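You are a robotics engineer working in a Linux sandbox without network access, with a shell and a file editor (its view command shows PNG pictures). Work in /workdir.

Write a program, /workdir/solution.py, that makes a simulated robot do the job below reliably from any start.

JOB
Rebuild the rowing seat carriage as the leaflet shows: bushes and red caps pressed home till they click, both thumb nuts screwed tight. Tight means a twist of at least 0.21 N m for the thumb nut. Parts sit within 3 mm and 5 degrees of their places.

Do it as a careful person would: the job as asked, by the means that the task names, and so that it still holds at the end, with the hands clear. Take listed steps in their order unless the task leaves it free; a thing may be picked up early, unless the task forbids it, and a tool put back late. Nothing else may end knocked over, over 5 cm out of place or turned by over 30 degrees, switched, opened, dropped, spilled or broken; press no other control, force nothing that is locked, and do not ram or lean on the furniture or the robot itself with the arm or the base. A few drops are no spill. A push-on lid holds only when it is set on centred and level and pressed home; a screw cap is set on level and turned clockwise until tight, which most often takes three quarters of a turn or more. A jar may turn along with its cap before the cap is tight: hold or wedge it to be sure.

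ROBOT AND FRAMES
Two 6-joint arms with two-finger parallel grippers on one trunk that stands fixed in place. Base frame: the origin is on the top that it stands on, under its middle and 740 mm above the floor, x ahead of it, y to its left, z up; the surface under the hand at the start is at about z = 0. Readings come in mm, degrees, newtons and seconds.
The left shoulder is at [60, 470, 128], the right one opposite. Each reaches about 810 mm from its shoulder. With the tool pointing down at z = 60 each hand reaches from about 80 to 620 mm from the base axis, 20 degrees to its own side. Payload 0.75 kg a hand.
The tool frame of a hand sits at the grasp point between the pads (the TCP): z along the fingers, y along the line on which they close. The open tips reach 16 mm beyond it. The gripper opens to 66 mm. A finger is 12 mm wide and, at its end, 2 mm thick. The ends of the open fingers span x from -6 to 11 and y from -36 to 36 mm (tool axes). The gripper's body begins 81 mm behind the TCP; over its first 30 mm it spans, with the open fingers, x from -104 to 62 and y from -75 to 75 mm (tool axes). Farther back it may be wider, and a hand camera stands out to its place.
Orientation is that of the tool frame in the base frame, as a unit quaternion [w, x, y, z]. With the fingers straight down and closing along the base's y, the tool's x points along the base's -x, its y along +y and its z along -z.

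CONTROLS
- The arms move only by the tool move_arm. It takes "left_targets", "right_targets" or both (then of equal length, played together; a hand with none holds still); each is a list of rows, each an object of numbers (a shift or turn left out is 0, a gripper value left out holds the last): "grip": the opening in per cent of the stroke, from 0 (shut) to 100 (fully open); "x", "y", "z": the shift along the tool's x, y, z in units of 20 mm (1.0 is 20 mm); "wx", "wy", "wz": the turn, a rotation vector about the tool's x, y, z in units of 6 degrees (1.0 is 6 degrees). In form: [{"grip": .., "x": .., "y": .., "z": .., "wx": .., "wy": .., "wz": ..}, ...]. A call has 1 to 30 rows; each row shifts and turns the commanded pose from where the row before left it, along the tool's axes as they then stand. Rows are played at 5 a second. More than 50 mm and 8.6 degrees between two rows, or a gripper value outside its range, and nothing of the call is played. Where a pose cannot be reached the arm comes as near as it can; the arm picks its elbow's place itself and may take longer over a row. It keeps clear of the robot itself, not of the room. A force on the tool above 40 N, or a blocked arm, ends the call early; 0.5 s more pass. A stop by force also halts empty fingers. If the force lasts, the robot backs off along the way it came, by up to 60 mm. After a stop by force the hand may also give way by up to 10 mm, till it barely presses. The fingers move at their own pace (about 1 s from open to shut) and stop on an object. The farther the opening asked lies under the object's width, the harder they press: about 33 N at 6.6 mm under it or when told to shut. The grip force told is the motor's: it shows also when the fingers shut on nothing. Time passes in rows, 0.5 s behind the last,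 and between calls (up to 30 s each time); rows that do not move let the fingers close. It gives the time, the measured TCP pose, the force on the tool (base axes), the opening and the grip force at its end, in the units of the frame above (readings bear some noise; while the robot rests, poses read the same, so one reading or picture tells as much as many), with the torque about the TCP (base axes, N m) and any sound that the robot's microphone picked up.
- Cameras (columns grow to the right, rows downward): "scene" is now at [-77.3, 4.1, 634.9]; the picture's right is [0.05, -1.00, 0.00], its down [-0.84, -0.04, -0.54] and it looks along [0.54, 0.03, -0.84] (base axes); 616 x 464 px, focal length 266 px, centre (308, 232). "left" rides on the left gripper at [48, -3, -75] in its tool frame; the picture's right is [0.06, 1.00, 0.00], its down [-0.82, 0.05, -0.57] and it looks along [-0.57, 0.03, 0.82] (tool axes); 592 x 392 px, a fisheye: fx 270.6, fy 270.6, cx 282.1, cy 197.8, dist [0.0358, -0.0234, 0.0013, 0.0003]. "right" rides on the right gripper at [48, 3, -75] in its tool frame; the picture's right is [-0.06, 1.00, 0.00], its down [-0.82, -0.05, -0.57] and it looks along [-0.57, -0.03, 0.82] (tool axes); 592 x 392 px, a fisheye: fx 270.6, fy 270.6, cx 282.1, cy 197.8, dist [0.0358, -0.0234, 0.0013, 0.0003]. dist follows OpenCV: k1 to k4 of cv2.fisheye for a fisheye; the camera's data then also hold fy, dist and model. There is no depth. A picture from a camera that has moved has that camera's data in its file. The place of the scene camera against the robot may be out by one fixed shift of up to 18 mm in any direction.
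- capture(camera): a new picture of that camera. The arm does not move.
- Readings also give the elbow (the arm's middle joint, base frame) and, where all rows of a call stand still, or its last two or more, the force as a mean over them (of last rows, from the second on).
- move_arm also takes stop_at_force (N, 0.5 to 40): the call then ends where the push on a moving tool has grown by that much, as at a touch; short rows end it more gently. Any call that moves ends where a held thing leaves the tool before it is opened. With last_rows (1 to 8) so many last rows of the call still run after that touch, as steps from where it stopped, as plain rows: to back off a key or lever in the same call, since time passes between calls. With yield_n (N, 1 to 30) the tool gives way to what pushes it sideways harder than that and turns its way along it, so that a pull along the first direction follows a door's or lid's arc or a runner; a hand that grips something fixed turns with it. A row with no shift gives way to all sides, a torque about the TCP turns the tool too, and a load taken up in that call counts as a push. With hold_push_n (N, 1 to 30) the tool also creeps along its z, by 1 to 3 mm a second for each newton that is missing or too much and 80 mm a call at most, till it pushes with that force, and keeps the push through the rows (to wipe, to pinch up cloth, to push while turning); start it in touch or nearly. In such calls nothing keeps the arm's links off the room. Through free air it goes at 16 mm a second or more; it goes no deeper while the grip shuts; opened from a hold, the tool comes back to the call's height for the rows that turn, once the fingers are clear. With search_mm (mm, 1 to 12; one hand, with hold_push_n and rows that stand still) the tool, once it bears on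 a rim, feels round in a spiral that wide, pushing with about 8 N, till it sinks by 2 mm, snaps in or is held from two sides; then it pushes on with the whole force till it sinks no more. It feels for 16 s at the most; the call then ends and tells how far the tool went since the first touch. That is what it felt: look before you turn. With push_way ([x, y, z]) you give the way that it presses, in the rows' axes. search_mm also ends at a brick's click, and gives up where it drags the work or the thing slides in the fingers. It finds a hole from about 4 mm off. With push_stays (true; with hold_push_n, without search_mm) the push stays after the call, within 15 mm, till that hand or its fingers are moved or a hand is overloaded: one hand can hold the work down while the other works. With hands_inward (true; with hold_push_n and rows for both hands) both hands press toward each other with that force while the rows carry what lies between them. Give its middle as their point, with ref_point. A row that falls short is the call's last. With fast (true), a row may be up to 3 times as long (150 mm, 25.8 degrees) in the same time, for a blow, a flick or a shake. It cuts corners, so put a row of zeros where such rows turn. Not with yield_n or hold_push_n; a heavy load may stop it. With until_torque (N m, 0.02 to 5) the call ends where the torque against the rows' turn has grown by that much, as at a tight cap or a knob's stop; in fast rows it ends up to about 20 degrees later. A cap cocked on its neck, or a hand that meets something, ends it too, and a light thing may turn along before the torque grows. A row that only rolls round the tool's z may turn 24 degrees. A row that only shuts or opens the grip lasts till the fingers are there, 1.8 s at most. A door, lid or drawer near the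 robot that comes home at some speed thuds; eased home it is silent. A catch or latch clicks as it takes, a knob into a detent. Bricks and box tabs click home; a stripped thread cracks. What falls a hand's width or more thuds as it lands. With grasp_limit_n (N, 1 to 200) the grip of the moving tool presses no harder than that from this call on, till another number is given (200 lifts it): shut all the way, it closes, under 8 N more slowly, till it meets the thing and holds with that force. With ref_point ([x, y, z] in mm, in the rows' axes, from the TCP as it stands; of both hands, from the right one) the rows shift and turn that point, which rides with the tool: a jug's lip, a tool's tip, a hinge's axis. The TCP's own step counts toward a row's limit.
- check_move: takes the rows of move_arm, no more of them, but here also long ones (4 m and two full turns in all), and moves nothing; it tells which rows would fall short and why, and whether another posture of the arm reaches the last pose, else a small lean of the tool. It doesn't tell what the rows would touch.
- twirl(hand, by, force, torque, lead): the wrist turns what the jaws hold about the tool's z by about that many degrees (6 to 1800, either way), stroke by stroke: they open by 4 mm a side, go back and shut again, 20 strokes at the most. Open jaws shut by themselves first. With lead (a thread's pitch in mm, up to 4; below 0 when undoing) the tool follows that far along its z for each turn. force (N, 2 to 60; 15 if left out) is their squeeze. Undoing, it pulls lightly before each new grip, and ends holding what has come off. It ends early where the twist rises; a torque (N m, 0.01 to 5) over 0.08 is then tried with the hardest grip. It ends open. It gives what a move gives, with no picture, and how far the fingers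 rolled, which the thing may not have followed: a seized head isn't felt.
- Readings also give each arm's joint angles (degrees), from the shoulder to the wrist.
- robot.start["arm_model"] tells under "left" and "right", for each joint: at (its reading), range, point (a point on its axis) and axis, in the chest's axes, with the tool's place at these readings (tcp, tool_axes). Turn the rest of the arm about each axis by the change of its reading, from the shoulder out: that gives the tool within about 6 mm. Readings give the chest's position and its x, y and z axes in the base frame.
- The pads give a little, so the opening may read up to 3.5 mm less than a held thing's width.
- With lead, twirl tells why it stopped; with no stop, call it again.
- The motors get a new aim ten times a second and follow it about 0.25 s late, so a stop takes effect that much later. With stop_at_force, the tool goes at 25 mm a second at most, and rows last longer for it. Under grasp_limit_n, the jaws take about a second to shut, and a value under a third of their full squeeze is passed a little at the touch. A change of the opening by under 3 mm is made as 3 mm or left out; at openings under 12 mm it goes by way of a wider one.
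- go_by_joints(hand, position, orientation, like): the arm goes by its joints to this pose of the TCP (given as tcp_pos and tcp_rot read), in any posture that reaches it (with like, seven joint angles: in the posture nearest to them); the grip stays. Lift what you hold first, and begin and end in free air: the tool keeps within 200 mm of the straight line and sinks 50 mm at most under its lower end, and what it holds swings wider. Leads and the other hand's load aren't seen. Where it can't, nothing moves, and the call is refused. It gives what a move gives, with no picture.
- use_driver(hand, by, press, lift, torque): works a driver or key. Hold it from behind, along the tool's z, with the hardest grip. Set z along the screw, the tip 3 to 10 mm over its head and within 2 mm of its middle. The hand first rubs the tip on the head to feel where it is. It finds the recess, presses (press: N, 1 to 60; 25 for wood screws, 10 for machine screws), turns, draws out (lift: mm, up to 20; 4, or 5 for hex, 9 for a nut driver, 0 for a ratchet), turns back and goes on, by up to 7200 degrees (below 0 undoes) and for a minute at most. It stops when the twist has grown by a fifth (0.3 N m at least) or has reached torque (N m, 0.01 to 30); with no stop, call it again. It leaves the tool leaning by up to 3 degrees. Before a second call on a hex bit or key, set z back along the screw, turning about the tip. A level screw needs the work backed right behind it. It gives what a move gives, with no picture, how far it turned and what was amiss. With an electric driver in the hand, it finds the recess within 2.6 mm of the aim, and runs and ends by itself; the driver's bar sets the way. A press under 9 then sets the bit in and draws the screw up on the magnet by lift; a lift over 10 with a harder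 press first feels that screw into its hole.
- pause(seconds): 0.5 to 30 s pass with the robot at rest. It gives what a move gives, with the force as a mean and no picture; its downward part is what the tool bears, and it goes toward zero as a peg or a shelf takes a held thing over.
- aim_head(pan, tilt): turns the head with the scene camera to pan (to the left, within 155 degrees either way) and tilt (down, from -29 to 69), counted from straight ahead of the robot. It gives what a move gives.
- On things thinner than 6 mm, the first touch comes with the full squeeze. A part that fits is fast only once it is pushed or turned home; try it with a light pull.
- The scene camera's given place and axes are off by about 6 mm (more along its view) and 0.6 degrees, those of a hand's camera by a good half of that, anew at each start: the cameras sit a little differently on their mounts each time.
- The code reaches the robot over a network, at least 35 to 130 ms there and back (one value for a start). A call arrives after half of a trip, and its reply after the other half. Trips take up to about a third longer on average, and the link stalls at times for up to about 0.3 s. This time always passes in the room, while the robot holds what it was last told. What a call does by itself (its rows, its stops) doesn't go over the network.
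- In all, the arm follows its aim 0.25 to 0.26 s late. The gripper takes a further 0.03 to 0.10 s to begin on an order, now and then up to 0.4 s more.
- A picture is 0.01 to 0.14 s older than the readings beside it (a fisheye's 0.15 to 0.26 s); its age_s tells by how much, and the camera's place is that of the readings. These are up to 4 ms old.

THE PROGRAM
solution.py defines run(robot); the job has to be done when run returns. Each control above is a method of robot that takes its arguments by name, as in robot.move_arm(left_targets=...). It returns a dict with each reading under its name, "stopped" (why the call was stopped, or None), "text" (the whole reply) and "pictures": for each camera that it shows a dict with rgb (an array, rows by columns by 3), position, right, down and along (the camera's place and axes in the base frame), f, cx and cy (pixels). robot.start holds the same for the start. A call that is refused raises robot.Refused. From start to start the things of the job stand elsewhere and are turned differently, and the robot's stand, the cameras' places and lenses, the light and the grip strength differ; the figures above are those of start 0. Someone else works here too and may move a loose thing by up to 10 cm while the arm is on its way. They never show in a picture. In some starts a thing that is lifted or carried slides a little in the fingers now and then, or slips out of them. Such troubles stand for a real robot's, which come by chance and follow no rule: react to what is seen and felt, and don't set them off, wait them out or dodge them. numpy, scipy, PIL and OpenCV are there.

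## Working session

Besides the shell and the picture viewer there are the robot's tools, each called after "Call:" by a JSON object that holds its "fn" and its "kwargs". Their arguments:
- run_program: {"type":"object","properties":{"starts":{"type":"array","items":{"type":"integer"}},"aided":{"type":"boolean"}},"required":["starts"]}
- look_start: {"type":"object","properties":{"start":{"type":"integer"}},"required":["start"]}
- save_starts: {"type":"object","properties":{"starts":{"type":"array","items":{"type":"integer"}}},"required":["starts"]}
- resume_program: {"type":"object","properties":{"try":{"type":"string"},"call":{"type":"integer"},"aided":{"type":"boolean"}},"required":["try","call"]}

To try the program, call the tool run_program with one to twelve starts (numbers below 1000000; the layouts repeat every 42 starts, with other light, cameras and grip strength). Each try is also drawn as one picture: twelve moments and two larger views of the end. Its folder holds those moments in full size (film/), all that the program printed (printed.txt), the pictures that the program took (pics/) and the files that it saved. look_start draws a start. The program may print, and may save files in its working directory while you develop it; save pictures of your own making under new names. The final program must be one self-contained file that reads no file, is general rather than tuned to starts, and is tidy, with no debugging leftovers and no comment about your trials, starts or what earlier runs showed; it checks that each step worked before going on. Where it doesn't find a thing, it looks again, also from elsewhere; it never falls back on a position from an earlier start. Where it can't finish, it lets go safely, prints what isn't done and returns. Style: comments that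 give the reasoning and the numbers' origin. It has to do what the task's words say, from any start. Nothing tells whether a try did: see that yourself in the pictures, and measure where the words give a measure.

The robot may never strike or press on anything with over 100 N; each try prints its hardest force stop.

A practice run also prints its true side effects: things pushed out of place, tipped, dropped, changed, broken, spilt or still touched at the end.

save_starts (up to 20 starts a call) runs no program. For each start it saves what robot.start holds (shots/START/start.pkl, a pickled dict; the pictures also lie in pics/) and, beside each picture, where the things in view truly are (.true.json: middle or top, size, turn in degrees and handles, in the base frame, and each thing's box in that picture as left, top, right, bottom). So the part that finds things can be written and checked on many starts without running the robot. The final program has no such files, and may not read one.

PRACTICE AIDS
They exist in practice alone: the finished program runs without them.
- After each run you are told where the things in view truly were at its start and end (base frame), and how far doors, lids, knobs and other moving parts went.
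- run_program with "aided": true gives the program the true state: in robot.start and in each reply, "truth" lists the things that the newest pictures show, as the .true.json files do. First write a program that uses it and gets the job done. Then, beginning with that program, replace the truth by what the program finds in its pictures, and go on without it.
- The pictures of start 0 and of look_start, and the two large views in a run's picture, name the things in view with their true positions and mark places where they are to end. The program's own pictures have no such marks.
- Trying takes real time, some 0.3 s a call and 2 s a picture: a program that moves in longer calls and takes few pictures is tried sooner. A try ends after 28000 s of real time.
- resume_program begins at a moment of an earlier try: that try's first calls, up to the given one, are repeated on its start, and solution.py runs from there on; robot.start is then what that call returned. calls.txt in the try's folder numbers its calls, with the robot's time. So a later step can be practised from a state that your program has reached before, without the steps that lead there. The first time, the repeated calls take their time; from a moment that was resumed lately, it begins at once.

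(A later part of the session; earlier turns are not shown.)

```bash
cd /workdir; sed -n 1,290p src/70_job.py
```

```text
# ------------------------------------------------------------------ fetching parts

class Bench:
    """Both hands and what they know of the table: finds a part and gets it into the right hand."""

    def __init__(self, robot):
        self.robot, self.belief = robot, Belief()
        self.room = Room(self.belief)
        self.left, self.right = self.hands = [Hand(robot, hand, self.room) for hand in ("left", "right")]

    def scene_pose(self, stated, state):
        return nudge(stated, state[self.belief.at["scene"]])

    def scene(self):
        return View(self.robot.capture(camera="scene")["pictures"]["scene"])

    def survey(self):
        """Find the frame and the parts, and learn the errors of both arms."""
        belief = self.belief
        for hand in self.hands:
            hand.find_fingers(self.robot.start["pictures"][hand.hand])
            hand.jump(hand.home)
        for pan, tilt in ((0, 60), (-15, 52), (15, 66)):
            self.robot.aim_head(pan=pan, tilt=tilt)
            view = self.scene()
            rough = spot_frame(view)
            if rough is not None:
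                break
        else:
            raise Trouble("the frame is not in sight")
        belief.mean[belief.at["frame"]] = rough

        def place_of(state):
            return invert(self.scene_pose(view.pose, state)) @ belief.frame(state)

        start = search_edges(view, DECK_EDGES, place_of, belief.mean, belief.cov, greyness(view), (4, 3, 2))
        fit = fit_edges(view, lambda _: DECK_EDGES, place_of, belief.mean, belief.cov, (3, 2, 1.5), to_wood, start)
        say("scene frame", fit.share, fit.state[:9])  #DEV
        belief.mean, belief.cov = fit.state, fit.cov
        self.study(view)
        for hand in self.hands:
            hand.get_bearings()
            hand.rest()
        self.study(view)

    def study(self, scene):
        """List the parts and map the table anew from a picture of the scene camera."""
        room, view = self.room, scene.without([])
        view.pose = self.scene_pose(scene.pose, self.belief.mean)
        room.clear()
        if not room.lid and not self.holder(PLATE):
            off_tray = (abs(carry(invert(self.belief.frame()), GROUND)[..., :2]) > TRAY_HALF).any(-1)
            place = spot_plate(view, off_tray & (length(GROUND - self.right.chain.shoulder) < 720))
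            room.loose += [] if place is None else [Part(PLATE, place)]
        room.notice(view)
        room.carve(view)
        say("loose", *[f"{p.kind.name} {p.middle[:2].round()} {off_upright(p.axis):.0f} {p.score:.2f};" for p in room.loose if p.score > .5])  #DEV

    def overview(self):
        for hand in self.hands:
            hand.rest()
        self.study(self.scene())

    def holder(self, kind):
        return next((hand for hand in self.hands if hand.load is not None and hand.load.kind is kind), None)

    def use(self, hand):
        """Only one arm is over the table at a time."""
        (self.left if hand is self.right else self.right).rest()
        return hand

    def take_note(self, view):
        self.room.notice(view, 320)
        self.room.carve(view, 330)
        say("   sees", *[f"{p.kind.name} {p.middle} {off_upright(p.axis):.0f} {p.score:.2f};" for p in self.room.loose if p.close or p.kind in self.room.upset])  #DEV

    def look_round(self, point, aside=0.0):
        """Look down on a place with the nearer hand, or with the right one wherever that reaches."""
        hand = self.right if length(point[:2] - self.right.chain.shoulder[:2]) < 600 else self.left
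        self.take_note(self.use(hand).look_down(point * [1, 1, 0], 175, aside))

    def search(self, kind):
        """Ever wider looks for a part that is missing; yields after each."""
        self.overview()
        yield True
        self.room.upset.add(kind)
        self.overview()
        yield True
        middle = self.belief.frame()[:3, 3]
        spots = [spot for spot in GROUND[15::35, 20::35].reshape(-1, 3) if self.room.on_table(spot)]
        for point, aside in [(middle, 70), (middle, -70), *sorted(zip(spots, repeat(0)), key=lambda item: length(item[0] - middle))]:
            self.look_round(point, aside)
            yield True

    def candidate(self, kind, refuted):
        """The part of this kind that is easiest to take, the hand for it, and the grasp's yaw and tilt; or None.

        refuted lists the places where a closer look has shown no such part.
        """
        best = 80, None
        for hand, part in product((self.right, self.left), self.room.loose):
            if part.kind is kind:
                # The left hand has to pass the part on, a poor match may be no part at all,
                # and one that has fallen on the frame is in the way.
                doubt = 25 * max(0.6 - part.score, 0) + 42 * sum(length(part.middle - place) < 20 for place in refuted)
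                in_the_way = part.middle[2] > DECK and part.score > 0.7
                extra = 3 * (hand is self.left) + (-6 if part.close else doubt) - 20 * in_the_way
                cost, *grasp = hand.best_grasp(part, best[0] - extra)
                if grasp[0] is not None:
                    best = cost + extra, (part, hand, *grasp)
        if best[1]: say("candidate", kind.name, best[0], best[1][1].hand, best[1][0].middle, best[1][0].axis, best[1][0].score, *best[1][2:])  #DEV
        return best[1]

    def measure(self, view, part):
        """Refine the pose of a part that lies loose. Gives the share of its edges that fit."""
        kind = part.kind
        spread = [4, 4, 2, 6, 6, 10] if part.lies else [4, 4, 2, 0.3, 0.3, 10 if kind.flutes else 0]
        place, share = fit_part(view, view.pose, part, spread)
        if kind in self.room.upset and not kind.reversible:
            other = fit_part(view, view.pose, Part(kind, part.end_for_end()), spread)
            hint = 0.5 * (hub_shown(view, other[0]) - hub_shown(view, place)) if kind is NUT else 0
            say("   other end", share, other[1], hint)  #DEV
            place, share = other if other[1] + hint > share + 0.04 else (place, share)
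        say("   near", share, step_to(place, part.place))  #DEV
        if share > 0.45:
            part.place = place
        return share

    def pick(self, kind):
        """Look at a round part from ever closer and take it."""
        search, refuted, doubts = self.search(kind), [], 0
        for _ in range(70):
            choice = self.candidate(kind, refuted)
            if choice is None:
                if not next(search, False):
                    break
                continue
            part, hand, yaw, tilt = choice
            self.use(hand)
            if not part.close:
                self.take_note(hand.look_from(hand.above(part, hand.grasp(part, yaw, min(tilt, 24)), 85 - kind.height)))
                # Whatever a look from so near does not confirm is something else, or has been moved.
                self.room.loose = [other for other in self.room.loose if other is not part]
                refuted.append(part.middle)
                continue
            axis = part.axis
            share = self.measure(hand.look_from(hand.above(part, hand.grasp(part, yaw, tilt), 22), kind.opening), part)
            if part.axis @ axis < 0.7:
                continue
            # In poor light the edges may never be clear; the part's colour has then placed it well enough.
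            if share > 0.45 or (doubts > 1 and part.score > 0.7):
                if part.lies:
                    yaw += wrap(2 * (heading(part.axis) - yaw)) / 2
                hand.take(part, hand.grasp(part, yaw, tilt))
                self.room.loose.remove(part)
                hand.withdraw(25)
                return
            part.close, doubts = False, doubts + 1
            if doubts > 1:
                self.room.upset.add(kind)
        raise Trouble(f"no {kind.name} is found within reach")

    def pick_plate(self):
        """Find out which side the plate's flange is on and how it leans, and take it by the flange."""
        hand = self.use(self.right)
        for aside in (0, 60, -60, 120):
            part = next((part for part in self.room.loose if part.kind is PLATE), None)
            if part is not None:
                view = hand.look_down(part.middle, 190, aside)
                part.place, share = max((fit_part(view, view.pose, Part(PLATE, part.place @ pose(axes=turn(Z * yaw))),
                                                  [8, 8, 8, 6, 6, 4], reaches=(12, 8, 5, 3, 2)) for yaw in (0, 180)),
                                        key=lambda fit: fit[1])
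                say("   plate", share, part.middle, part.axis * 57.3, heading(part.place[:3, 0]))  #DEV
                if share > 0.72:
                    break
            self.overview()
        else:
            raise Trouble("the side plate is not found")
        part.close = True
        self.take_note(view)
        cost, *grasp = hand.best_grasp(part)
        say("candidate plate", cost, *grasp)  #DEV
        if grasp[0] is None:
            raise Trouble("the side plate is out of reach")
        view = hand.look_from(hand.above(part, hand.grasp(part, *grasp), 25), PLATE.opening)
        place, share = fit_part(view, view.pose, part, [3, 3, 3, 2, 2, 1])
        say("   near", share, step_to(place, part.place))  #DEV
        if share < 0.6:
            raise Trouble("the side plate is no longer where it was")
        part.place = place
        hand.take(part, hand.grasp(part, *grasp))
        self.room.loose.remove(part)
        hand.withdraw(50)

    def hand_over(self, hand):
        """Put the held part down where the right hand can best take it."""
        spots = GROUND[::5, ::5].reshape(-1, 3)
        spots = spots[(length(spots - self.right.chain.shoulder) < 570) & (length(spots - hand.chain.shoulder) < 700)]
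        spots = spots[self.room.on_table(spots)]
        # A gripper that is tilted far needs more room.
        askew = abs(hand.skew(hand.load.kind, hand.load.axis)) > 20
        room = self.room.clearance(spots[:, None] + (60 if askew else 15) * spokes(8) + 5 * Z).min(1)
        way = length(spots - hand.tool()[:3, 3]) + length(spots - self.belief.frame()[:3, 3])
        points, best, wanted = gripper_points(round(hand.width + 11)), (80, None), 1.2
        for index in np.argsort(way + 20 * (40 - room))[:60]:
            tools = {yaw: hand.setting_down(spots[index], yaw) for yaw in range(0, 360, 30)}
            costs = sorted((hand.awkwardness(tool, points) + (40 - room[index]) / 8, yaw) for yaw, tool in tools.items())
            for cost, yaw in costs:
                part = hand.as_left(tools[yaw])
                more, *grasp = self.right.best_grasp(part, best[0] - cost)
                if grasp[0] is not None:
                    best, wanted = (cost + more, (spots[index], yaw)), 7 if part.lies else 1.2
                if not part.lies:
                    break
            if best[0] < wanted:
                break
        if best[1] is None:
            raise Trouble("no free place to put a part down")
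        say("hand over", *best)  #DEV
        hand.put_down(*best[1])

    def fetch(self, kind):
        """Get a part of this kind into the right hand, held from straight above."""
        for _ in range(8):
            if not self.holder(kind):
                self.pick_plate() if kind is PLATE else self.pick(kind)
            hand = self.use(self.holder(kind))
            hand.look()
            if kind is PLATE or (hand is self.right and off_upright(-hand.load.axis) < 8):
                return
            self.hand_over(hand)
        raise Trouble(f"could not get a good hold of a {kind.name}")


# ------------------------------------------------------------------ the job

# seat is the height of a part's underside when it is home; until it is pressed or screwed it stands higher by 'proud'.
Step = namedtuple("Step", "kind pin seat proud")
STEPS = [Step(kind, pin, seat, proud) for kind, pins, seat, proud in (
    (RING, AXLES, DECK, 0), (SEAT_ROLLER, AXLES, 36, 0), (BUSH, AXLES, 74, 10), (GUIDE_ROLLER, THIN_PINS, DECK, 0),
    (SLEEVE, THIN_PINS, 50, 0), (PLATE, [ALL_PINS], 90.5, 0), (NUT, AXLES, 94, 7), (CAP, THIN_PINS, 94.5, 6)) for pin in pins]


class Job(Bench):
    """The leaflet's steps, each done with the right hand, which alone reaches all four pins."""

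    PRESS = 38.0        # just under the force at which the robot ends a move
    TWIST = 0.38        # 0.21 N m are asked for; the wrist's friction adds 0.06 to the reading, and its noise 0.04
    THREAD = 1700.0     # the degrees from the start of a nut's thread to its seat

    def on_pin(self, step, height, yaw=0.0):
        return self.belief.frame() @ pose([step.pin.x, step.pin.y, height], turn(Z * yaw))

    def holding_at(self, step, height, yaw):
        """The tool pose in which the held part is on its pin at this height."""
        return self.on_pin(step, height, yaw) @ invert(self.right.load.place)

    def tips_at(self, step, height, yaw):
        """The tool pose in which the fingertips straddle a pin at this height."""
        return self.on_pin(step, height, yaw) @ pose([PAD_X, 0, TIP], leaning(0))

    def best_yaw(self, step, tool_at, opening, tried=()):
        """The turn about a pin at which the gripper has room and its camera sees the frame.

        tool_at(yaw) is the lowest pose; tried lists the headings from which it has not worked.
        """
        hand, points = self.right, gripper_points(round(opening))
        inward = heading(self.belief.frame()[:3, 3] - self.on_pin(step, 0)[:3, 3])

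        def cost(yaw):
            tool = tool_at(yaw)
            facing = heading(-tool[:3, 0])
            again = sum(abs(wrap(facing - other)) < 40 for other in tried)
            # A nut needs enough roll ahead of it to take its thread before it is first let go.
            wound = max(hand.chain.angles(tool)[5] + 30, 0) / 50 if step.kind is NUT and hand.load else 0
            return (hand.awkwardness(tool, points, step.pin, (0, 25, step.pin.top - step.seat + 20))
                    + abs(wrap(facing - inward)) / 150 + 2 * again + wound)

        return min(range(0, 360, 15), key=cost)

    def aim(self, step):
        """Bring the held part to just above its pin. Gives its turn about the pin."""
        hand, top = self.right, step.pin.top
        if step.kind is PLATE:
            # The plate hides what is under it, so the look is taken with it held off to one side.
            yaw, aside = 0, -80 * self.belief.frame()[:3, 0]
        else:
            yaw = self.best_yaw(step, lambda yaw: self.holding_at(step, step.seat, yaw), hand.width + 11, self.tried)
```

```bash
cd /workdir; sed -n 290,530p src/70_job.py
```

```text
            yaw = self.best_yaw(step, lambda yaw: self.holding_at(step, step.seat, yaw), hand.width + 11, self.tried)
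            aside = 0
        hand.travel(hand.nearest(shifted(self.holding_at(step, top + 22, yaw), aside)))
        self.tried.append(heading(-hand.tool()[:3, 0]))
        self.belief.loosen("frame", [0.5, 0.5, 0.3])
        if not hand.see_frame(hand.look()):
            raise Trouble("the frame is not seen where it was")
        if step.kind is PLATE:
            hand.settle(self.holding_at(step, top + 18, yaw), 3)
            hand.look()
        hand.settle(hand.raised(self.holding_at(step, top, yaw), 7))
        return yaw

    def feel_for_pin(self, push):
        self.right.play([{}] * 3, hold_push_n=push, search_mm=4)
        say("   search", self.right.reading["stopped"], *[l for l in self.right.reading["text"].splitlines() if "first touch" in l or "heard" in l], invert(self.belief.frame())[:3] @ self.right.carried.place[:, 3])  #DEV
        self.right.check_load()

    def lower(self, step, yaw):
        """Lower the held part over its pin as far as it slides."""
        hand = self.right
        for attempt in range(4):
            if attempt:
                self.feel_for_pin(8)
            hand.reach(self.holding_at(step, step.seat + step.proud - 2, yaw), 4, force=14)
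            if hand.carried.place[2, 3] < step.pin.smooth:
                return
        raise Trouble(f"the {step.kind.name} does not go over its pin")

    def push_on(self, step, yaw):
        """Push the held cap on. The arm gives by up to 25 mm under the full force, so the aim lies that much deeper."""
        hand = self.right
        hand.reach(self.holding_at(step, step.seat - 25, yaw), 27, self.PRESS)
        if not hand.clicked and hand.carried.place[2, 3] > step.seat + step.proud + 2:
            self.feel_for_pin(15)

    def start_thread(self, step, yaw):
        """Set the held nut on its axle, lean on it lightly, and turn it about its own axis to take the thread."""
        hand = self.right
        hand.reach(self.holding_at(step, step.seat, yaw), 2, force=5)
        height, path = hand.carried.place[2, 3] - 3, [hand.angles]
        by = min(200, 150 - hand.angles[5])
        for turned in np.linspace(0, by, int(abs(by) / 8) + 2):
            path.append(hand.spared(hand.solve(self.holding_at(step, height, yaw - turned)), path[-1], np.array([1.5, 2])))
        hand.follow(path[1:2])
        hand.follow(path[2:], until_torque=self.TWIST)
        self.turned += hand.angles[5] - path[0][5]
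        say("   thread", self.turned, hand.reading["stopped"], carry(invert(self.belief.frame()), hand.carried.place[:3, 3]))  #DEV
        hand.check_load()

    def tighten(self):
        """Turn on in small steps, for the twist grows by 0.015 N m a degree. True once it reads high enough twice."""
        hand, firm = self.right, 0
        for _ in range(12):
            if firm < 2 and hand.angles[5] < 168:
                hand.roll(1 if firm else 3)
                firm += hand.reading["right_torque"][2] > self.TWIST
                say("   tighten", hand.angles[5], 100 * hand.reading["right_torque"][2])  #DEV
        return firm == 2

    def screw(self, step):
        """Screw down the nut that is between the fingers, stroke by stroke. True once it is tight."""
        hand = self.right
        for _ in range(9):
            # Going back by whole flutes, the pads meet the knob as they left it.
            hand.grip(NUT.opening - 2)
            hand.roll(-45 * ((hand.angles[5] + 168) // 45))
            facing = heading(-hand.tool()[:3, 0])
            hand.settle(pose(self.on_pin(step, step.seat + 14 + TIP)[:3, 3], leaning(facing)), 1)
            hand.grip(0)
            if not hand.holds(NUT):
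                break
            # A stop takes 0.3 s, so the stroke that may reach the seat is a slow one.
            before = hand.angles[5]
            free = hand.roll(150 - before, 24 if self.turned < self.THREAD - 450 else 9, until_torque=0.2)
            tight = not free and self.tighten()
            self.turned += hand.angles[5] - before
            say("   stroke", self.turned, free, tight, hand.width, 100 * hand.reading["right_torque"][2], *[l for l in hand.reading["text"].splitlines() if "heard" in l])  #DEV
            if tight:
                return True
        return False

    def put_on(self, step, yaw):
        """Bring the held part down on its pin, let it go, and note whether it was felt or heard to be home."""
        hand, kind = self.right, step.kind
        hand.clicked = False
        {NUT: self.start_thread, CAP: self.push_on}.get(kind, self.lower)(step, yaw)
        self.home = hand.clicked if step.proud else hand.carried.place[2, 3] < step.seat + 5
        hand.load = None
        self.mount(step)
        if kind is NUT:
            self.home = self.screw(step)
        hand.grip(kind.opening - 1)
        clear = max(step.pin.top, step.seat + kind.height) + (48 if kind is PLATE else 22)
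        hand.withdraw(clear - carry(hand.tool(), TIP * Z)[2])

    def mount(self, step):
        self.mounted = Part(step.kind, pose([step.pin.x, step.pin.y, step.seat]))
        self.room.fitted.append(self.mounted)

    def unmount(self):
        self.room.fitted.remove(self.mounted)
        self.mounted = None

    def press(self, step):
        """Press a bush or a cap home with the fingertips. True if it clicked."""
        hand, top = self.right, step.seat + step.kind.height
        # On a bush the tips stand on the flange, either side of the axle's end.
        opening = 17 if step.kind is BUSH else 6
        yaw = self.best_yaw(step, lambda yaw: self.tips_at(step, top, yaw), opening, ())
        hand.travel(hand.nearest(self.tips_at(step, top + step.proud + 22, yaw)), opening)
        hand.settle(hand.raised(self.tips_at(step, top + step.proud, yaw), 7))
        hand.clicked = False
        hand.reach(self.tips_at(step, top - 25, yaw), 26, self.PRESS)
        hand.withdraw(top + step.proud + 25 - carry(hand.tool(), TIP * Z)[2])
        return hand.clicked

    def inspect(self, step):
        """The part that is seen on a pin, or None. Looks from a second and third side if need be."""
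        hand, kind, tried = self.right, step.kind, []
        spread = [1.5, 1.5, 4, 2, 2, 1] if kind is PLATE else [1, 1, 4, 0.3, 0.3, 10 if kind.flutes else 0]
        for look in range(3):
            if look or length(hand.tool()[:2, 3] - self.on_pin(step, 0)[:2, 3]) > 70:
                yaw = self.best_yaw(step, lambda yaw: self.tips_at(step, 125, yaw), STROKE, tried)
                view = hand.look_from(self.tips_at(step, 200 if kind is PLATE else 145, yaw))
            else:
                hand.grip(STROKE) if hand.width < kind.opening - 3 else None
                view = hand.look()
            tried.append(heading(-hand.tool()[:3, 0]))
            place, share = max((fit_part(view, view.pose, Part(kind, self.on_pin(step, height)), spread)
                                for height in {step.seat, step.seat + (step.proud or 10)}), key=lambda fit: fit[1])
            say("   check", share, step_to(place, self.on_pin(step, step.seat)))  #DEV
            if share > 0.5:
                return Part(kind, place)
        return None

    def secure(self, step):
        """See that the part on a pin is down on its seat and, where it has to be, pressed or screwed fast."""
        kind = step.kind
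        if kind is BUSH and not self.home:
            self.home = self.press(step)
        for attempt in range(4):
            part = self.inspect(step)
            if part is None and self.home:
                return
            if part is None:
                self.unmount()
                self.room.upset.add(kind)
                raise Trouble(f"the {kind.name} is not on its pin")
            # The eye judges a height to about 3 mm, so it overrules the hand only where it clearly differs.
            high = carry(part.place, kind.hull)[:, 2].max() - step.seat - kind.height
            if (self.home and high < 7) or (not step.proud and high < 4):
                return
            if kind in (BUSH, CAP):
                # What is low and stays silent under a second full push has clicked before.
                self.home = self.press(step) or (high < 3 and attempt > 0)
            else:
                self.regrip(step, part)
        raise Trouble(f"the {kind.name} does not go home")

    def regrip(self, step, part):
        """Take a part again that has stuck on its pin or is not yet tight, and go on with it."""
        hand = self.right
        yaw = (hand.best_grasp(part)[1] if step.kind is PLATE else
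               self.best_yaw(step, lambda yaw: hand.grasp(part, yaw, 0), step.kind.opening))
        tool = hand.grasp(part, yaw, 0)
        hand.travel(hand.nearest(hand.above(part, tool, max(25, step.pin.top + 20 - part.middle[2]))), step.kind.opening)
        hand.take(part, tool)
        self.unmount()
        self.put_on(step, heading((invert(self.belief.frame()) @ part.place)[:3, 0]) * (step.kind is not PLATE))

    def recover(self, step):
        """Get the hands clear after a mishap, and find out where things now are."""
        fell = None
        for hand in self.hands:
            if hand.load is not None and not hand.holds(hand.load.kind):
                fell, hand.load = hand.carried, None
                self.room.upset.add(fell.kind)
            for _ in range(4):
                if hand.gap(hand.angles, hand.shape(hand.width)) < hand.MARGIN:
                    hand.withdraw(30)
        if fell and self.mounted is None and length(fell.middle[:2] - self.on_pin(step, 0)[:2, 3]) < 80:
            self.use(self.right)
            if self.inspect(step):
                self.mount(step)
        if self.mounted is not None:
            return
        if self.right.load is not None:
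            self.right.get_bearings()
            return
        self.overview()
        if fell:
            self.look_round(fell.middle)

    def do(self, step):
        self.mounted, self.home, self.tried = None, False, []
        trouble = None
        for _ in range(8):
            try:
                if trouble:
                    self.recover(step)
                if self.mounted is None:
                    self.fetch(step.kind)
                    self.turned = 0.0
                    self.put_on(step, self.aim(step))
                self.secure(step)
                return
            except (Trouble, self.robot.Refused) as error:
                trouble = error
                say("TROUBLE", error)  #DEV
        raise Trouble(trouble)

    def finish(self):
        """Put down what is still held, and take both hands away."""
        for hand in self.hands:
            if hand.load is not None:
                self.hand_over(self.use(hand))
        for hand in self.hands:
            hand.rest()


def run(robot):
    robot = logged(robot)  #DEV
    job, done = Job(robot), 0
    try:
        job.survey()
        for step in STEPS:
            say("STEP", done, step.kind.name); checkpoint(job, done)  #DEV
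            job.do(step)
            done += 1
            if step.kind is PLATE:
                # What lay under the plate is now in sight.
                job.overview()
    except (Trouble, robot.Refused) as trouble:
        print(f"Stopped: {trouble}. Not done: {', '.join(step.kind.name for step in STEPS[done:])}.")
    job.finish()
```

```bash
cd /workdir; cat src/40_things.py src/50_room.py
```

```text
# ------------------------------------------------------------------ shapes
# Each has a hull of points, and tells the signed distance of points given in its own axes.

class Box:
    def __init__(self, low, high):
        self.low, self.high = np.array(low, float), np.array(high, float)
        self.hull = np.array(list(product(*zip(self.low, self.high))))

    def distance(self, points):
        beyond = np.maximum(self.low - points, points - self.high)
        return length(np.maximum(beyond, 0)) + np.minimum(beyond.max(-1), 0)


class Post:
    def __init__(self, radius, height):
        self.radius, self.height = radius, height
        self.hull = np.vstack([radius * spokes(10) + z * Z for z in (0, height)])

    def distance(self, points):
        beyond = np.stack([length(points[..., :2]) - self.radius, abs(points[..., 2] - self.height / 2) - self.height / 2], -1)
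        return length(np.maximum(beyond, 0)) + np.minimum(beyond.max(-1), 0)


# ------------------------------------------------------------------ the frame
# Sizes were measured in close pictures. The frame's axes: origin on the table under
# its middle, x toward the side of the thick axles, y along its length.

DECK = 28.0                                     # top of the frame's plate
DECK_HALF = np.array([59.6, 95.6])              # where grey meets the tray's wood
TRAY_HALF = np.array([73.0, 109.0])
# Below the height "smooth" nothing on a pin can catch a part.
Pin = namedtuple("Pin", "x y radius top smooth")
AXLES = [Pin(13.5, side * 70.0, 6.0, 101.5, 87.0) for side in (1, -1)]
THIN_PINS = [Pin(-36.5, side * 36.0, 4.0, 104.5, 99.0) for side in (1, -1)]
ALL_PINS = Pin(0.0, 0.0, 0.0, 104.5, 96.0)      # the side plate goes over all four at once


def rectangle(half, height):
    corners = np.array([[1, 1], [-1, 1], [-1, -1], [1, -1], [1, 1]]) * half
    return joined([straight([*a, height], [*b, height], [*unit(a + b), 0]) for a, b in zip(corners, corners[1:])])


DECK_EDGES = rectangle(DECK_HALF, DECK)

# The part of the table that the arms can reach, as a grid of 4 mm cells.
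CELL = 4.0
CORNER = np.array([-120.0, -640.0])
GROUND = np.stack(np.meshgrid(*map(np.arange, CORNER, [760, 640], [CELL] * 2), [0.0], indexing="ij"), -1)[:, :, 0]
IN_REACH = np.hypot(GROUND[..., 0] - 60, abs(GROUND[..., 1]) - 470) < 730


def greyness(view):
    return ramp(-view.tones[..., :2].sum(-1), 0.12, 0.3)


def brownness(view):
    return ramp(view.tones[..., 0], 0.04, 0.14) * ramp(view.tones[..., 1], -0.1, 0)


def best_rectangle(layers, yaws):
    """Place and yaw of the best match of (map, half size, rim only, weight) layers on the grid."""
    offsets = np.stack(np.mgrid[-35:36, -35:36], -1) * CELL
    best = -np.inf, None, None
    for yaw in yaws:
        local, score = abs(offsets @ turn(Z * yaw)[:2, :2]), 0
        for image, half, rim, weight in layers:
            inside = (half - local).min(-1)
            kernel = ((inside > 0) & (inside < (rim or np.inf))).astype(np.float32)
            score = score + weight * cv2.filter2D(image, -1, kernel / kernel.sum(), borderType=cv2.BORDER_CONSTANT)
        cell = np.unravel_index(score.argmax(), score.shape)
        if score[cell] > best[0]:
            best = score[cell], GROUND[cell][:2], yaw
    return best


def spot_frame(view):
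    """Rough place and yaw of the frame: a grey plate in a brown rim. None if there is none."""
    pixels = view.project(GROUND + Z * DECK)
    grey, brown = sample(greyness(view), pixels), sample(brownness(view), pixels)
    score, place, yaw = best_rectangle([(grey, DECK_HALF, 0, 1), (brown - grey, TRAY_HALF, 13, 1)], range(-90, 90, 6))
    return np.r_[place, yaw] if score > 1.0 else None


# ------------------------------------------------------------------ what stands where

class Part:
    """A part, its pose, how well it matched, and whether a hand's camera has just seen it."""

    def __init__(self, kind, place, score=1.0, close=False):
        self.kind, self.place, self.score, self.close = kind, place, score, close

    @property
    def middle(self):
        return carry(self.place, Z * self.kind.height / 2)

    @property
    def axis(self):
        return self.place[:3, 2]

    @property
    def lies(self):
        return abs(self.axis[2]) < 0.8

    @property
    def shape(self):
        return ROUGH_PLATE if self.kind is PLATE and not self.close else self.kind

    def end_for_end(self):
        """The pose of a round part that rests in the same place with its ends swapped."""
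        axes = turn(180 * (Z if self.lies else self.place[:3, 0])) @ self.place[:3, :3]
        return pose(self.middle - axes[:, 2] * self.kind.height / 2, axes)


class Room:
    """The loose parts, the work so far, and a map of how high anything else on the table may be."""

    LEVEL = 5.0
    CEILING = 300.0
    # The scene camera's mast leans back over the table, which a map of heights cannot hold.
    MAST = [(pose(), Post(43, 45)), (pose(), Post(30, 95)), (pose([8, 0, 0], turn(Y * -8)), Post(19, 620))]

    def __init__(self, belief):
        self.belief = belief
        self.fitted = []        # Parts, in the frame's axes
        self.upset = set()      # the kinds of which a part may have fallen over
        self.clear()

    def clear(self):
        self.loose = []         # Parts, in the base's axes
        self.heights = np.full(GROUND.shape[:2], self.CEILING)
        self.field = None

    @property
    def lid(self):
        """The side plate once it is fitted, else None."""
        return next((part for part in self.fitted if part.kind is PLATE), None)

    def on_frame(self, skip=None):
        """Pose and shape of the pins and the parts that show on them, but for one pin with its stack."""
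        floor = self.lid.place[2, 3] if self.lid else DECK
        things = [(pose([pin.x, pin.y, floor]), Post(pin.radius, pin.top - floor)) for pin in AXLES + THIN_PINS]
        things += [(part.place, part.kind) for part in self.fitted if part is not self.lid and part.place[2, 3] >= floor]
        return [(self.belief.frame() @ place, shape) for place, shape in things
                if not isinstance(skip, Pin) or length(place[:2, 3] - skip[:2]) > 1]

    def things(self, skip=None):
        """Pose and shape of all that has a model, but for one loose part or one pin. Doubtful parts are left to the map."""
        frame = self.belief.frame()
        things = [*self.MAST, (frame, Box([*-TRAY_HALF, 0], [*TRAY_HALF, DECK])), *self.on_frame(skip)]
        if self.lid:
            things += [(frame, Box([*-PLATE.half, 0], [*PLATE.half, self.lid.place[2, 3]])), (frame @ self.lid.place, PLATE)]
        return things + [(part.place, part.shape) for part in self.loose if part is not skip and part.score > 0.68]

    @staticmethod
    def silhouettes(view, things):
        """For each of these things, pixels whose hull it fills."""
        hulls = [carry(place, shape.hull) for place, shape in things]
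        return [view.project((points[:, None] + points) / 2).reshape(-1, 2) for points in hulls
                if (carry(invert(view.pose), points)[:, 2] > 0).all()]

    def carve(self, view, reach=np.inf, doubt=3):
        """Lower the map wherever this view sees the table through the air above a cell.

        doubt is how far, in pixels, the view's aim may be off.
        """
        table = (cv2.GaussianBlur(view.table, (0, 0), 0.8) > 0.4).astype(np.uint8)
        if self.field is None:
            self.clear_beyond_table(view, table)
        # What has a model of its own is not mapped.
        for pixels in self.silhouettes(view, self.things()):
            hull = cv2.convexHull(pixels.astype(np.int32))
            cv2.fillConvexPoly(table, hull, 1)
            cv2.polylines(table, [hull], True, 1, 2 * doubt + 4)
        table = cv2.morphologyEx(table, cv2.MORPH_CLOSE, np.ones((3, 3)))
        table = cv2.erode(table * view.usable, cv2.getStructuringElement(cv2.MORPH_ELLIPSE, (2 * doubt + 1,) * 2))
        cells = np.nonzero((self.heights > 0) & (length(GROUND - view.pose[:3, 3]) < reach))
        points, heights = GROUND[cells], self.heights[cells]
        for level in np.arange(0, min(self.CEILING, view.pose[2, 3] - 20), self.LEVEL):
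            open_cells = np.flatnonzero(heights > level)
            if len(open_cells):
                heights[open_cells[sample(table, view.project(points[open_cells] + Z * level)) > 0.5]] = level
        self.heights[cells] = heights
        if self.field is None:
            self.lean_leaflet()
        layers = [np.full(self.heights.shape, 99, np.float32)]
        for level in np.arange(0, self.CEILING + 1, self.LEVEL):
            free = (self.heights <= level).astype(np.uint8)
            outside, inside = (np.minimum(cv2.distanceTransform(mask, cv2.DIST_L2, 3), 25) for mask in (free, 1 - free))
            aside = CELL * (outside - inside)
            layers.append(np.minimum(np.clip(aside, -20, 99), np.maximum(layers[-1], -self.LEVEL) + self.LEVEL))
        self.field = np.array(layers[1:])

    def clear_beyond_table(self, view, table):
        """The floor and the wall are no obstacles, though they do not look like the table."""
        top = cv2.morphologyEx((sample(table, view.project(GROUND)) > 0).astype(np.uint8), cv2.MORPH_OPEN, np.ones((7, 7)))
        cv2.fillConvexPoly(top, cv2.convexHull(cv2.findNonZero(top)), 1)
        self.top = cv2.erode(top, np.ones((11, 11)), borderValue=1) > 0
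        self.heights[~self.top] = 0

    def lean_leaflet(self):
        """The leaflet behind the frame leans back by 30 degrees, which no view from the front can show."""
        offset = GROUND - self.belief.frame()[:3, 3]
        tall = (self.heights > 100) & (offset[..., 0] > TRAY_HALF[0]) & (abs(offset[..., 1]) < 300)
        self.heights[tall] = np.minimum(self.heights, 5 + 2 * CELL * np.cumsum(tall, 0))[tall]

    def clearance(self, points, skip=None):
        """Distance of each point from everything but the table, up to 40 mm."""
        cells = np.clip(((points[..., :2] - CORNER) / CELL).round().astype(int), 0, np.array(GROUND.shape[:2]) - 1)
        levels = np.clip(points[..., 2] // self.LEVEL, 0, len(self.field) - 1).astype(int)
        above = np.maximum(points[..., 2] - self.CEILING, 0)
        least = np.minimum(self.field[levels, cells[..., 0], cells[..., 1]] + above, 40)
        low, high = points.reshape(-1, 3).min(0) - 40, points.reshape(-1, 3).max(0) + 40
        for place, shape in self.things(skip):
            hull = carry(place, shape.hull)
            if (hull.max(0) > low).all() and (hull.min(0) < high).all():
                least = np.minimum(least, shape.distance(carry(invert(place), points)))
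        return least

    def on_table(self, points):
        """Whether points of the grid lie well within the table's edge."""
        return (self.top & IN_REACH)[tuple(((points[..., :2] - CORNER) // CELL).astype(int).T)]

    def spare(self, kind):
        return (1 if kind is PLATE else 2) - sum(part.kind is kind for part in self.fitted)

    def notice(self, view, reach=np.inf):
        """Bring the list of loose round parts up to date with what this view shows."""
        eye = view.pose[:3, 3]
        ground = GROUND[(length(GROUND - eye) < reach) & IN_REACH]
        on_tray = (abs(carry(invert(self.belief.frame()), ground)[:, :2]) < TRAY_HALF - 4).all(1)
        ground[on_tray, 2] = self.lid.place[2, 3] + PLATE.thickness if self.lid else DECK
        view = view.without(self.silhouettes(view, self.on_frame()))
        found = []
        for kind in filter(self.spare, KINDS):
            attitudes, where = [np.eye(3)], ~on_tray
            if kind in self.upset:
                # The outline tells a part's ends apart only where they differ in width.
                attitudes += [turn(Y * 180)] * (kind.side < 90)
                attitudes += [turn(Z * yaw) @ turn(Y * kind.side) for yaw in range(0, 360 if kind.side < 90 else 180, 15)]
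                where = slice(None)
            found += [Part(kind, place, score, length(place[:3, 3] - eye) < 230)
                      for score, place in spot(view, kind, ground[where], attitudes)]
        # Of two matches in one place, or on one spot of the picture, the better one holds.
        seen, rest = [], view.without([])
        for part in sorted(found, key=lambda part: -part.score):
            apart = all(length(part.middle[:2] - other.middle[:2]) > part.kind.radius + other.kind.radius for other in seen)
            if apart and sample(rest.usable - view.usable, view.project([part.middle]))[0] > -0.5:
                seen.append(part)
                rest.cover(view.project(carry(part.place, part.kind.hull)), 1)

        def still_possible(part):
            if any(length(part.middle[:2] - other.middle[:2]) < (30 if part.kind is other.kind else 18) for other in seen):
                return False
            around = part.middle + (part.kind.radius + 12) * spokes(8)
            return length(part.middle - eye) > reach - 30 or sample(view.usable, view.project(around)).min() < 0.5

        known = [part for part in self.loose if part.kind is PLATE or still_possible(part)]
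        for part in known:
            part.close &= part.kind is PLATE
        self.loose = seen + known
```

```bash
cd /workdir; sed -n 112,135p src/30_arm.py; cat dev/devhead.py; cat dev/x5.py; cat build.py
```

```text
        lean = (np.arctan2(length(wrist[:2]), wrist[2])
                - np.arctan2(self.fore * np.sin(elbow), self.upper + self.fore * np.cos(elbow)))
        azimuth, lean, elbow = heading(wrist), np.degrees(lean), np.degrees(elbow)
        rest = (turn(Z * azimuth) @ turn(Y * (lean + elbow))).T @ tool[:3, :3]
        return np.array([azimuth, lean, elbow, heading(rest[:2, 2]), off_upright(rest[:, 2]),
                         heading([-rest[2, 0], rest[2, 1]])])

    def drawn_in(self, tool):
        """The level shift along the arm that brings a pose within reach."""
        wrist = tool[:3, 3] - self.hand * tool[:3, 2] - self.shoulder
        reach = (self.upper + self.fore) * np.cos(np.radians(self.low[2] / 2 + 2))
        out = length(wrist[:2])
        return unit(wrist * [1, 1, 0]) * (np.clip(out, self.NEAR + 15, np.sqrt(max(reach ** 2 - wrist[2] ** 2, 4e4))) - out)

    def slack(self, angles):
        """The least distance of any joint from the end of its range, with 4 mm of the wrist's way as a degree."""
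        out = np.sin(np.radians(np.cumsum(angles[1:3]))) @ [self.upper, self.fore]
        return min(*(angles - self.low), *(self.high - angles), (out - self.NEAR) / 4)

    def levers(self, angles):
        """The tool's level distance from the shoulder and the elbow, in 500 and 300 mm."""
        upper, fore, hand = np.sin(np.radians(np.cumsum(angles[[1, 2, 4]]))) * [self.upper, self.fore, self.hand]
        return np.array([(upper + fore + hand) / 500, (fore + hand) / 300])

import sys,pickle,traceback; sys.path.insert(0,'/workdir/dev')
from log import Log
np.set_printoptions(precision=1,suppress=True,linewidth=220)
_notes=open('notes.txt','w'); _log=[None]
def say(*a):
    L=_log[0]
    print(f"[{L.n} p{L.pics} t{L.t:.0f}]",*[f"{x:.2f}" if isinstance(x,(float,np.floating)) else x for x in a],file=_notes,flush=True)
def logged(robot):
    _log[0]=Log(robot); return _log[0]
_kept=open('kept.pkl','wb')
def keep(tag,view,**k):
    pickle.dump(dict(tag=tag,n=view.n,pose=view.pose,usable=np.packbits(view.usable>0),**k),_kept); _kept.flush()
_init=View.__init__
def _new(s,p): _init(s,p); s.n=_log[0].n
View.__init__=_new
def _plain(job):
    def parts(ps): return [(p.kind.name,p.place,p.score,p.close) for p in ps]
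    r=job.room
    return dict(mean=job.belief.mean,cov=job.belief.cov,fitted=parts(r.fitted),loose=parts(r.loose),upset=[k.name for k in r.upset],heights=r.heights.astype(np.float16),top=r.top,
      hands=[dict({k:getattr(h,k) for k in('angles','command','sure','way','lag','lag_cov','bias')},reading={k:v for k,v in h.reading.items() if k not in('pictures','truth')}) for h in job.hands])
_cp=open('states.pkl','wb')
def checkpoint(job,done):
    pickle.dump((done,_log[0].n,_plain(job)),_cp); _cp.flush()
_run=run
def run(robot):
    try: _run(robot)
    except Exception: say(traceback.format_exc()); print('CRASH')
def run(robot):
    robot=logged(robot); job=Job(robot); h=job.right
    rng=np.random.default_rng(int(abs(robot.start['left_tcp_pos'][0])*10))
    hold=job.holding_at
    try:
        job.survey()
        for k,step in enumerate(s for s in STEPS if s.kind is NUT):
            d=turn(Z*rng.uniform(0,360))@X; off=d*(rng.uniform(2.5,4) if k==0 else 0); tilt=d*(rng.uniform(4,12) if k else 0); say('OFFSET',length(off),length(tilt))
            def wrong(step,height,yaw):
                if len(job.tried)>1: return hold(step,height,yaw)
                return nudge(job.on_pin(step,height,yaw),np.r_[off,tilt])@invert(h.load.place)
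            job.holding_at=wrong
            job.do(step)
        job.finish()
    except Exception:
        say(traceback.format_exc()); print('failed')
import glob,sys
body=''.join(open(f).read() for f in sorted(glob.glob('/workdir/src/*.py')))
clean=''.join(l for l in body.splitlines(True) if '#DEV' not in l)
open('/workdir/dev/S.py','w').write(body+'\ndef say(*a,**k): print(*a)\ndef keep(*a,**k): pass\ndef checkpoint(*a): pass\ndef logged(r): return r\n')
if len(sys.argv)>1:
    open('/workdir/solution.py','w').write(clean if sys.argv[1]=='final' else body+'\n\n'+open('/workdir/dev/devhead.py').read()+(open(sys.argv[1]).read() if sys.argv[1]!='dev' else ''))
```

```bash
cd /workdir; ls -la runs/018_start5 runs/018_start6; grep -E "tighten|stroke|thread|STEP|TROUBLE" runs/018_start5/notes.txt runs/018_start16/notes.txt | cut -c1-200 | sed 's/runs.018_//; s/notes.txt//'
```

```text
runs/018_start5:
total 19204
drwxr-xr-x  2 agent agent     4096 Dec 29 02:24 .
drwxr-xr-x 43 agent agent     4096 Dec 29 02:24 ..
-rw-r--r--  1 agent agent     2998 Jan  1  1970 calls.txt
-rw-r--r--  1 agent agent  1254967 Jan  1  1970 film.png
-rw-r--r--  1 agent agent   626247 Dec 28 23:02 kept.pkl
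-rw-r--r--  1 agent agent 17648469 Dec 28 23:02 log.pkl
-rw-r--r--  1 agent agent     6925 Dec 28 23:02 notes.txt
-rw-r--r--  1 agent agent        0 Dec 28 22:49 printed.txt
-rw-r--r--  1 agent agent   108040 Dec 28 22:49 solution.py
-rw-r--r--  1 agent agent        0 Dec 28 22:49 states.pkl

runs/018_start6:
total 5276
drwxr-xr-x  2 agent agent    4096 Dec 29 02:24 .
drwxr-xr-x 43 agent agent    4096 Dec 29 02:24 ..
-rw-r--r--  1 agent agent    7720 Jan  1  1970 calls.txt
-rw-r--r--  1 agent agent 1348661 Jan  1  1970 film.png
-rw-r--r--  1 agent agent 3887292 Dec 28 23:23 kept.pkl
-rw-r--r--  1 agent agent   28434 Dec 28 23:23 notes.txt
-rw-r--r--  1 agent agent       7 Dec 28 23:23 printed.txt
-rw-r--r--  1 agent agent  108040 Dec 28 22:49 solution.py
-rw-r--r--  1 agent agent       0 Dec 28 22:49 states.pkl
start5/:[40 p11 t87]    thread 199.80 None [ 12.7  71.9 102.2]
start5/:[46 p11 t96]    stroke 480.25 True False 28.50 3.00
start5/:[52 p11 t109]    stroke 794.31 True False 28.10 7.00
start5/:[57 p11 t120]    stroke 1108.61 True False 28.10 4.00
start5/:[62 p11 t130]    stroke 1422.48 True False 28.10 7.00
start5/:[69 p11 t147]    tighten 146.19 36.00
start5/:[70 p11 t148]    tighten 148.59 67.00
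start5/:[71 p11 t148]    tighten 149.42 76.00
start5/:[71 p11 t148]    stroke 1736.79 False True 28.10 76.00
start5/:[111 p20 t210]    thread 181.79 None [ 11.7 -73.5  99.9]
start5/:[117 p20 t221]    stroke 497.52 True False 28.10 2.00
start5/:[124 p20 t234]    stroke 810.90 True False 28.10 7.00
start5/:[130 p20 t246]    stroke 1125.18 True False 28.10 5.00
start5/:[136 p20 t257]    stroke 1438.24 True False 28.10 9.00
start5/:[143 p20 t273]    tighten 127.45 31.00
start5/:[144 p20 t274]    tighten 130.80 40.00
start5/:[145 p20 t275]    tighten 131.07 62.00
start5/:[145 p20 t275]    stroke 1734.15 False True 28.50 62.00
start16/:[37 p11 t80]    thread 199.68 None [ 14.4  69.6 101.3]
start16/:[45 p11 t91]    stroke 474.94 True False 28.40 3.00
start16/:[50 p11 t101]    stroke 789.23 True False 28.40 7.00
start16/:[55 p11 t111]    stroke 1102.62 True False 28.40 7.00
start16/:[61 p11 t122]    stroke 1416.28 True False 28.30 1.00
start16/:[68 p11 t138]    tighten 144.41 32.00
start16/:[69 p11 t139]    tighten 147.63 36.00
start16/:[70 p11 t140]    tighten 150.18 59.00
start16/:[71 p11 t140]    tighten 151.12 59.00
start16/:[71 p11 t140]    stroke 1731.97 False True 28.30 59.00
start16/:[85 p16 t164] TROUBLE the arm is in its own way
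start16/:[96 p19 t187] TROUBLE the arm is in its own way
start16/:[120 p25 t236]    thread 187.12 None [  9.9 -70.7 103.8]
start16/:[126 p25 t248]    stroke 502.97 True False 28.30 6.00
start16/:[131 p25 t257]    stroke 817.15 True False 28.30 8.00
start16/:[136 p25 t267]    stroke 1131.37 True False 28.30 8.00
start16/:[141 p25 t277]    stroke 1445.32 True False 28.30 10.00
start16/:[148 p25 t293]    tighten 147.22 29.00
start16/:[149 p25 t294]    tighten 150.03 51.00
start16/:[150 p25 t295]    tighten 150.13 80.00
start16/:[150 p25 t295]    stroke 1760.51 False True 28.30 80.00
```

```bash
cd /workdir; ls -la runs/018_start16 runs/018_start23; sed -n '/p12 /,/p22 /p' runs/018_start16/notes.txt | cut -c1-260; sed -n 78,100p runs/018_start16/calls.txt | cut -c1-250
```

```text
runs/018_start16:
total 23024
drwxr-xr-x  2 agent agent     4096 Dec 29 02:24 .
drwxr-xr-x 43 agent agent     4096 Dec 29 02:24 ..
-rw-r--r--  1 agent agent     3100 Jan  1  1970 calls.txt
-rw-r--r--  1 agent agent  1367976 Jan  1  1970 film.png
-rw-r--r--  1 agent agent   595944 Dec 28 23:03 kept.pkl
-rw-r--r--  1 agent agent 21474611 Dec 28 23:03 log.pkl
-rw-r--r--  1 agent agent     8386 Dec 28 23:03 notes.txt
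-rw-r--r--  1 agent agent        0 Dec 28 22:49 printed.txt
-rw-r--r--  1 agent agent   108040 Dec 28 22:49 solution.py
-rw-r--r--  1 agent agent        0 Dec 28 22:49 states.pkl

runs/018_start23:
total 4200
drwxr-xr-x  2 agent agent    4096 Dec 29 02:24 .
drwxr-xr-x 43 agent agent    4096 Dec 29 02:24 ..
-rw-r--r--  1 agent agent    8468 Jan  1  1970 calls.txt
-rw-r--r--  1 agent agent 1278097 Jan  1  1970 film.png
-rw-r--r--  1 agent agent 2836362 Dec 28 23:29 kept.pkl
-rw-r--r--  1 agent agent   43493 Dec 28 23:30 notes.txt
-rw-r--r--  1 agent agent       7 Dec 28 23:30 printed.txt
-rw-r--r--  1 agent agent  108040 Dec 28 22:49 solution.py
-rw-r--r--  1 agent agent       0 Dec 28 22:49 states.pkl
[74 p12 t143]    check 0.80 [ 1.5 -2.1  1.7 -0.   0.   9.3]
[74 p12 t143] OFFSET 0.00 5.58
[74 p12 t143] candidate thumb nut 2.76 right [ 533.  -585.5   12.5] [0. 0. 1.] 0.50 -58.72 0
[77 p13 t149]    sees
[77 p13 t149] candidate thumb nut 6.58 right [ 37.5 -83.2  12.5] [0. 0. 1.] 0.43 -11.64 0
[79 p14 t156]    sees
[79 p14 t156] candidate thumb nut 42.42 right [ 42.5 -85.8  12.5] [0. 0. 1.] 0.67 -12.36 0
[81 p15 t158]    sees thumb nut [ 41.5 -86.5  12.5] 0 0.69;
[81 p15 t158] candidate thumb nut -5.55 right [ 41.5 -86.5  12.5] [0. 0. 1.] 0.69 -12.21 0
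[83 p16 t160]    near 0.92 [ -0.7  -0.2   0.7  -0.   -0.  -12.5]
[84 p16 t162]    settle [ 1.1 -0.1 -0.9] [-0.2 -0.3 -0.1]
[85 p16 t164] TROUBLE the arm is in its own way
[89 p17 t171] loose push cap [ 174. -238.] 0 0.99; push cap [ 366. -202.] 0 0.98; spacer ring [418. 180.] 0 0.94; bronze bush [466. 198.] 0 0.94; spacer sleeve [237. 166.] 0 0.93; spacer sleeve [169. 186.] 0 0.92; spacer ring [350.  -2.] 0 0.89; thumb nut [ 41
[89 p17 t171] candidate thumb nut 0.62 right [ 40.8 -88.   12.5] [0. 0. 1.] 0.88 167.91 0
[91 p18 t179]    sees thumb nut [ 37.8 -87.2  12.5] 0 0.73;
[91 p18 t179] candidate thumb nut -4.74 right [ 37.8 -87.2  12.5] [0. 0. 1.] 0.73 168.36 0
[93 p19 t181]    near 0.88 [  0.1   1.    0.2   0.    0.  -12. ]
[94 p19 t184]    settle [-0.8  1.5 -1.1] [ 0.3  0.4 -0. ]
[95 p19 t185]    settle [0.6 0.4 0.4] [-0.2 -0.1  0.1]
[96 p19 t187] TROUBLE the arm is in its own way
[101 p20 t198] loose push cap [ 174. -238.] 0 0.99; push cap [ 366. -202.] 0 0.98; spacer ring [418. 180.] 0 0.94; bronze bush [466. 198.] 0 0.94; spacer sleeve [237. 166.] 0 0.93; spacer sleeve [169. 186.] 0 0.91; spacer ring [350.  -2.] 0 0.89; thumb nut [ 4
[101 p20 t198] candidate thumb nut 2.19 right [ 530.5 -586.2   12.5] [0. 0. 1.] 0.52 -13.87 0
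[103 p21 t203]    sees
[103 p21 t203] candidate thumb nut 2.72 right [ 40.8 -88.   12.5] [0. 0. 1.] 0.88 -57.09 0
[105 p22 t210]    sees thumb nut [ 41.5 -87.2  12.5] 0 0.64; bronze bush [77. 67.  8.] 0 0.61;
78 155.6 s move_arm
79 155.7 s capture
80 158.2 s move_arm
81 158.3 s capture
82 160.1 s move_arm
83 160.2 s capture
84 162.4 s move_arm
85 163.6 s move_arm
86 165.2 s move_arm
87 166.0 s go_by_joints
88 170.6 s move_arm
89 170.6 s capture
90 179.1 s move_arm
91 179.1 s capture
92 181.0 s move_arm
93 181.1 s capture
94 184.2 s move_arm
95 185.3 s move_arm
96 186.6 s move_arm
97 188.1 s move_arm
98 188.9 s go_by_joints
99 195.8 s move_arm
100 198.1 s move_arm
```

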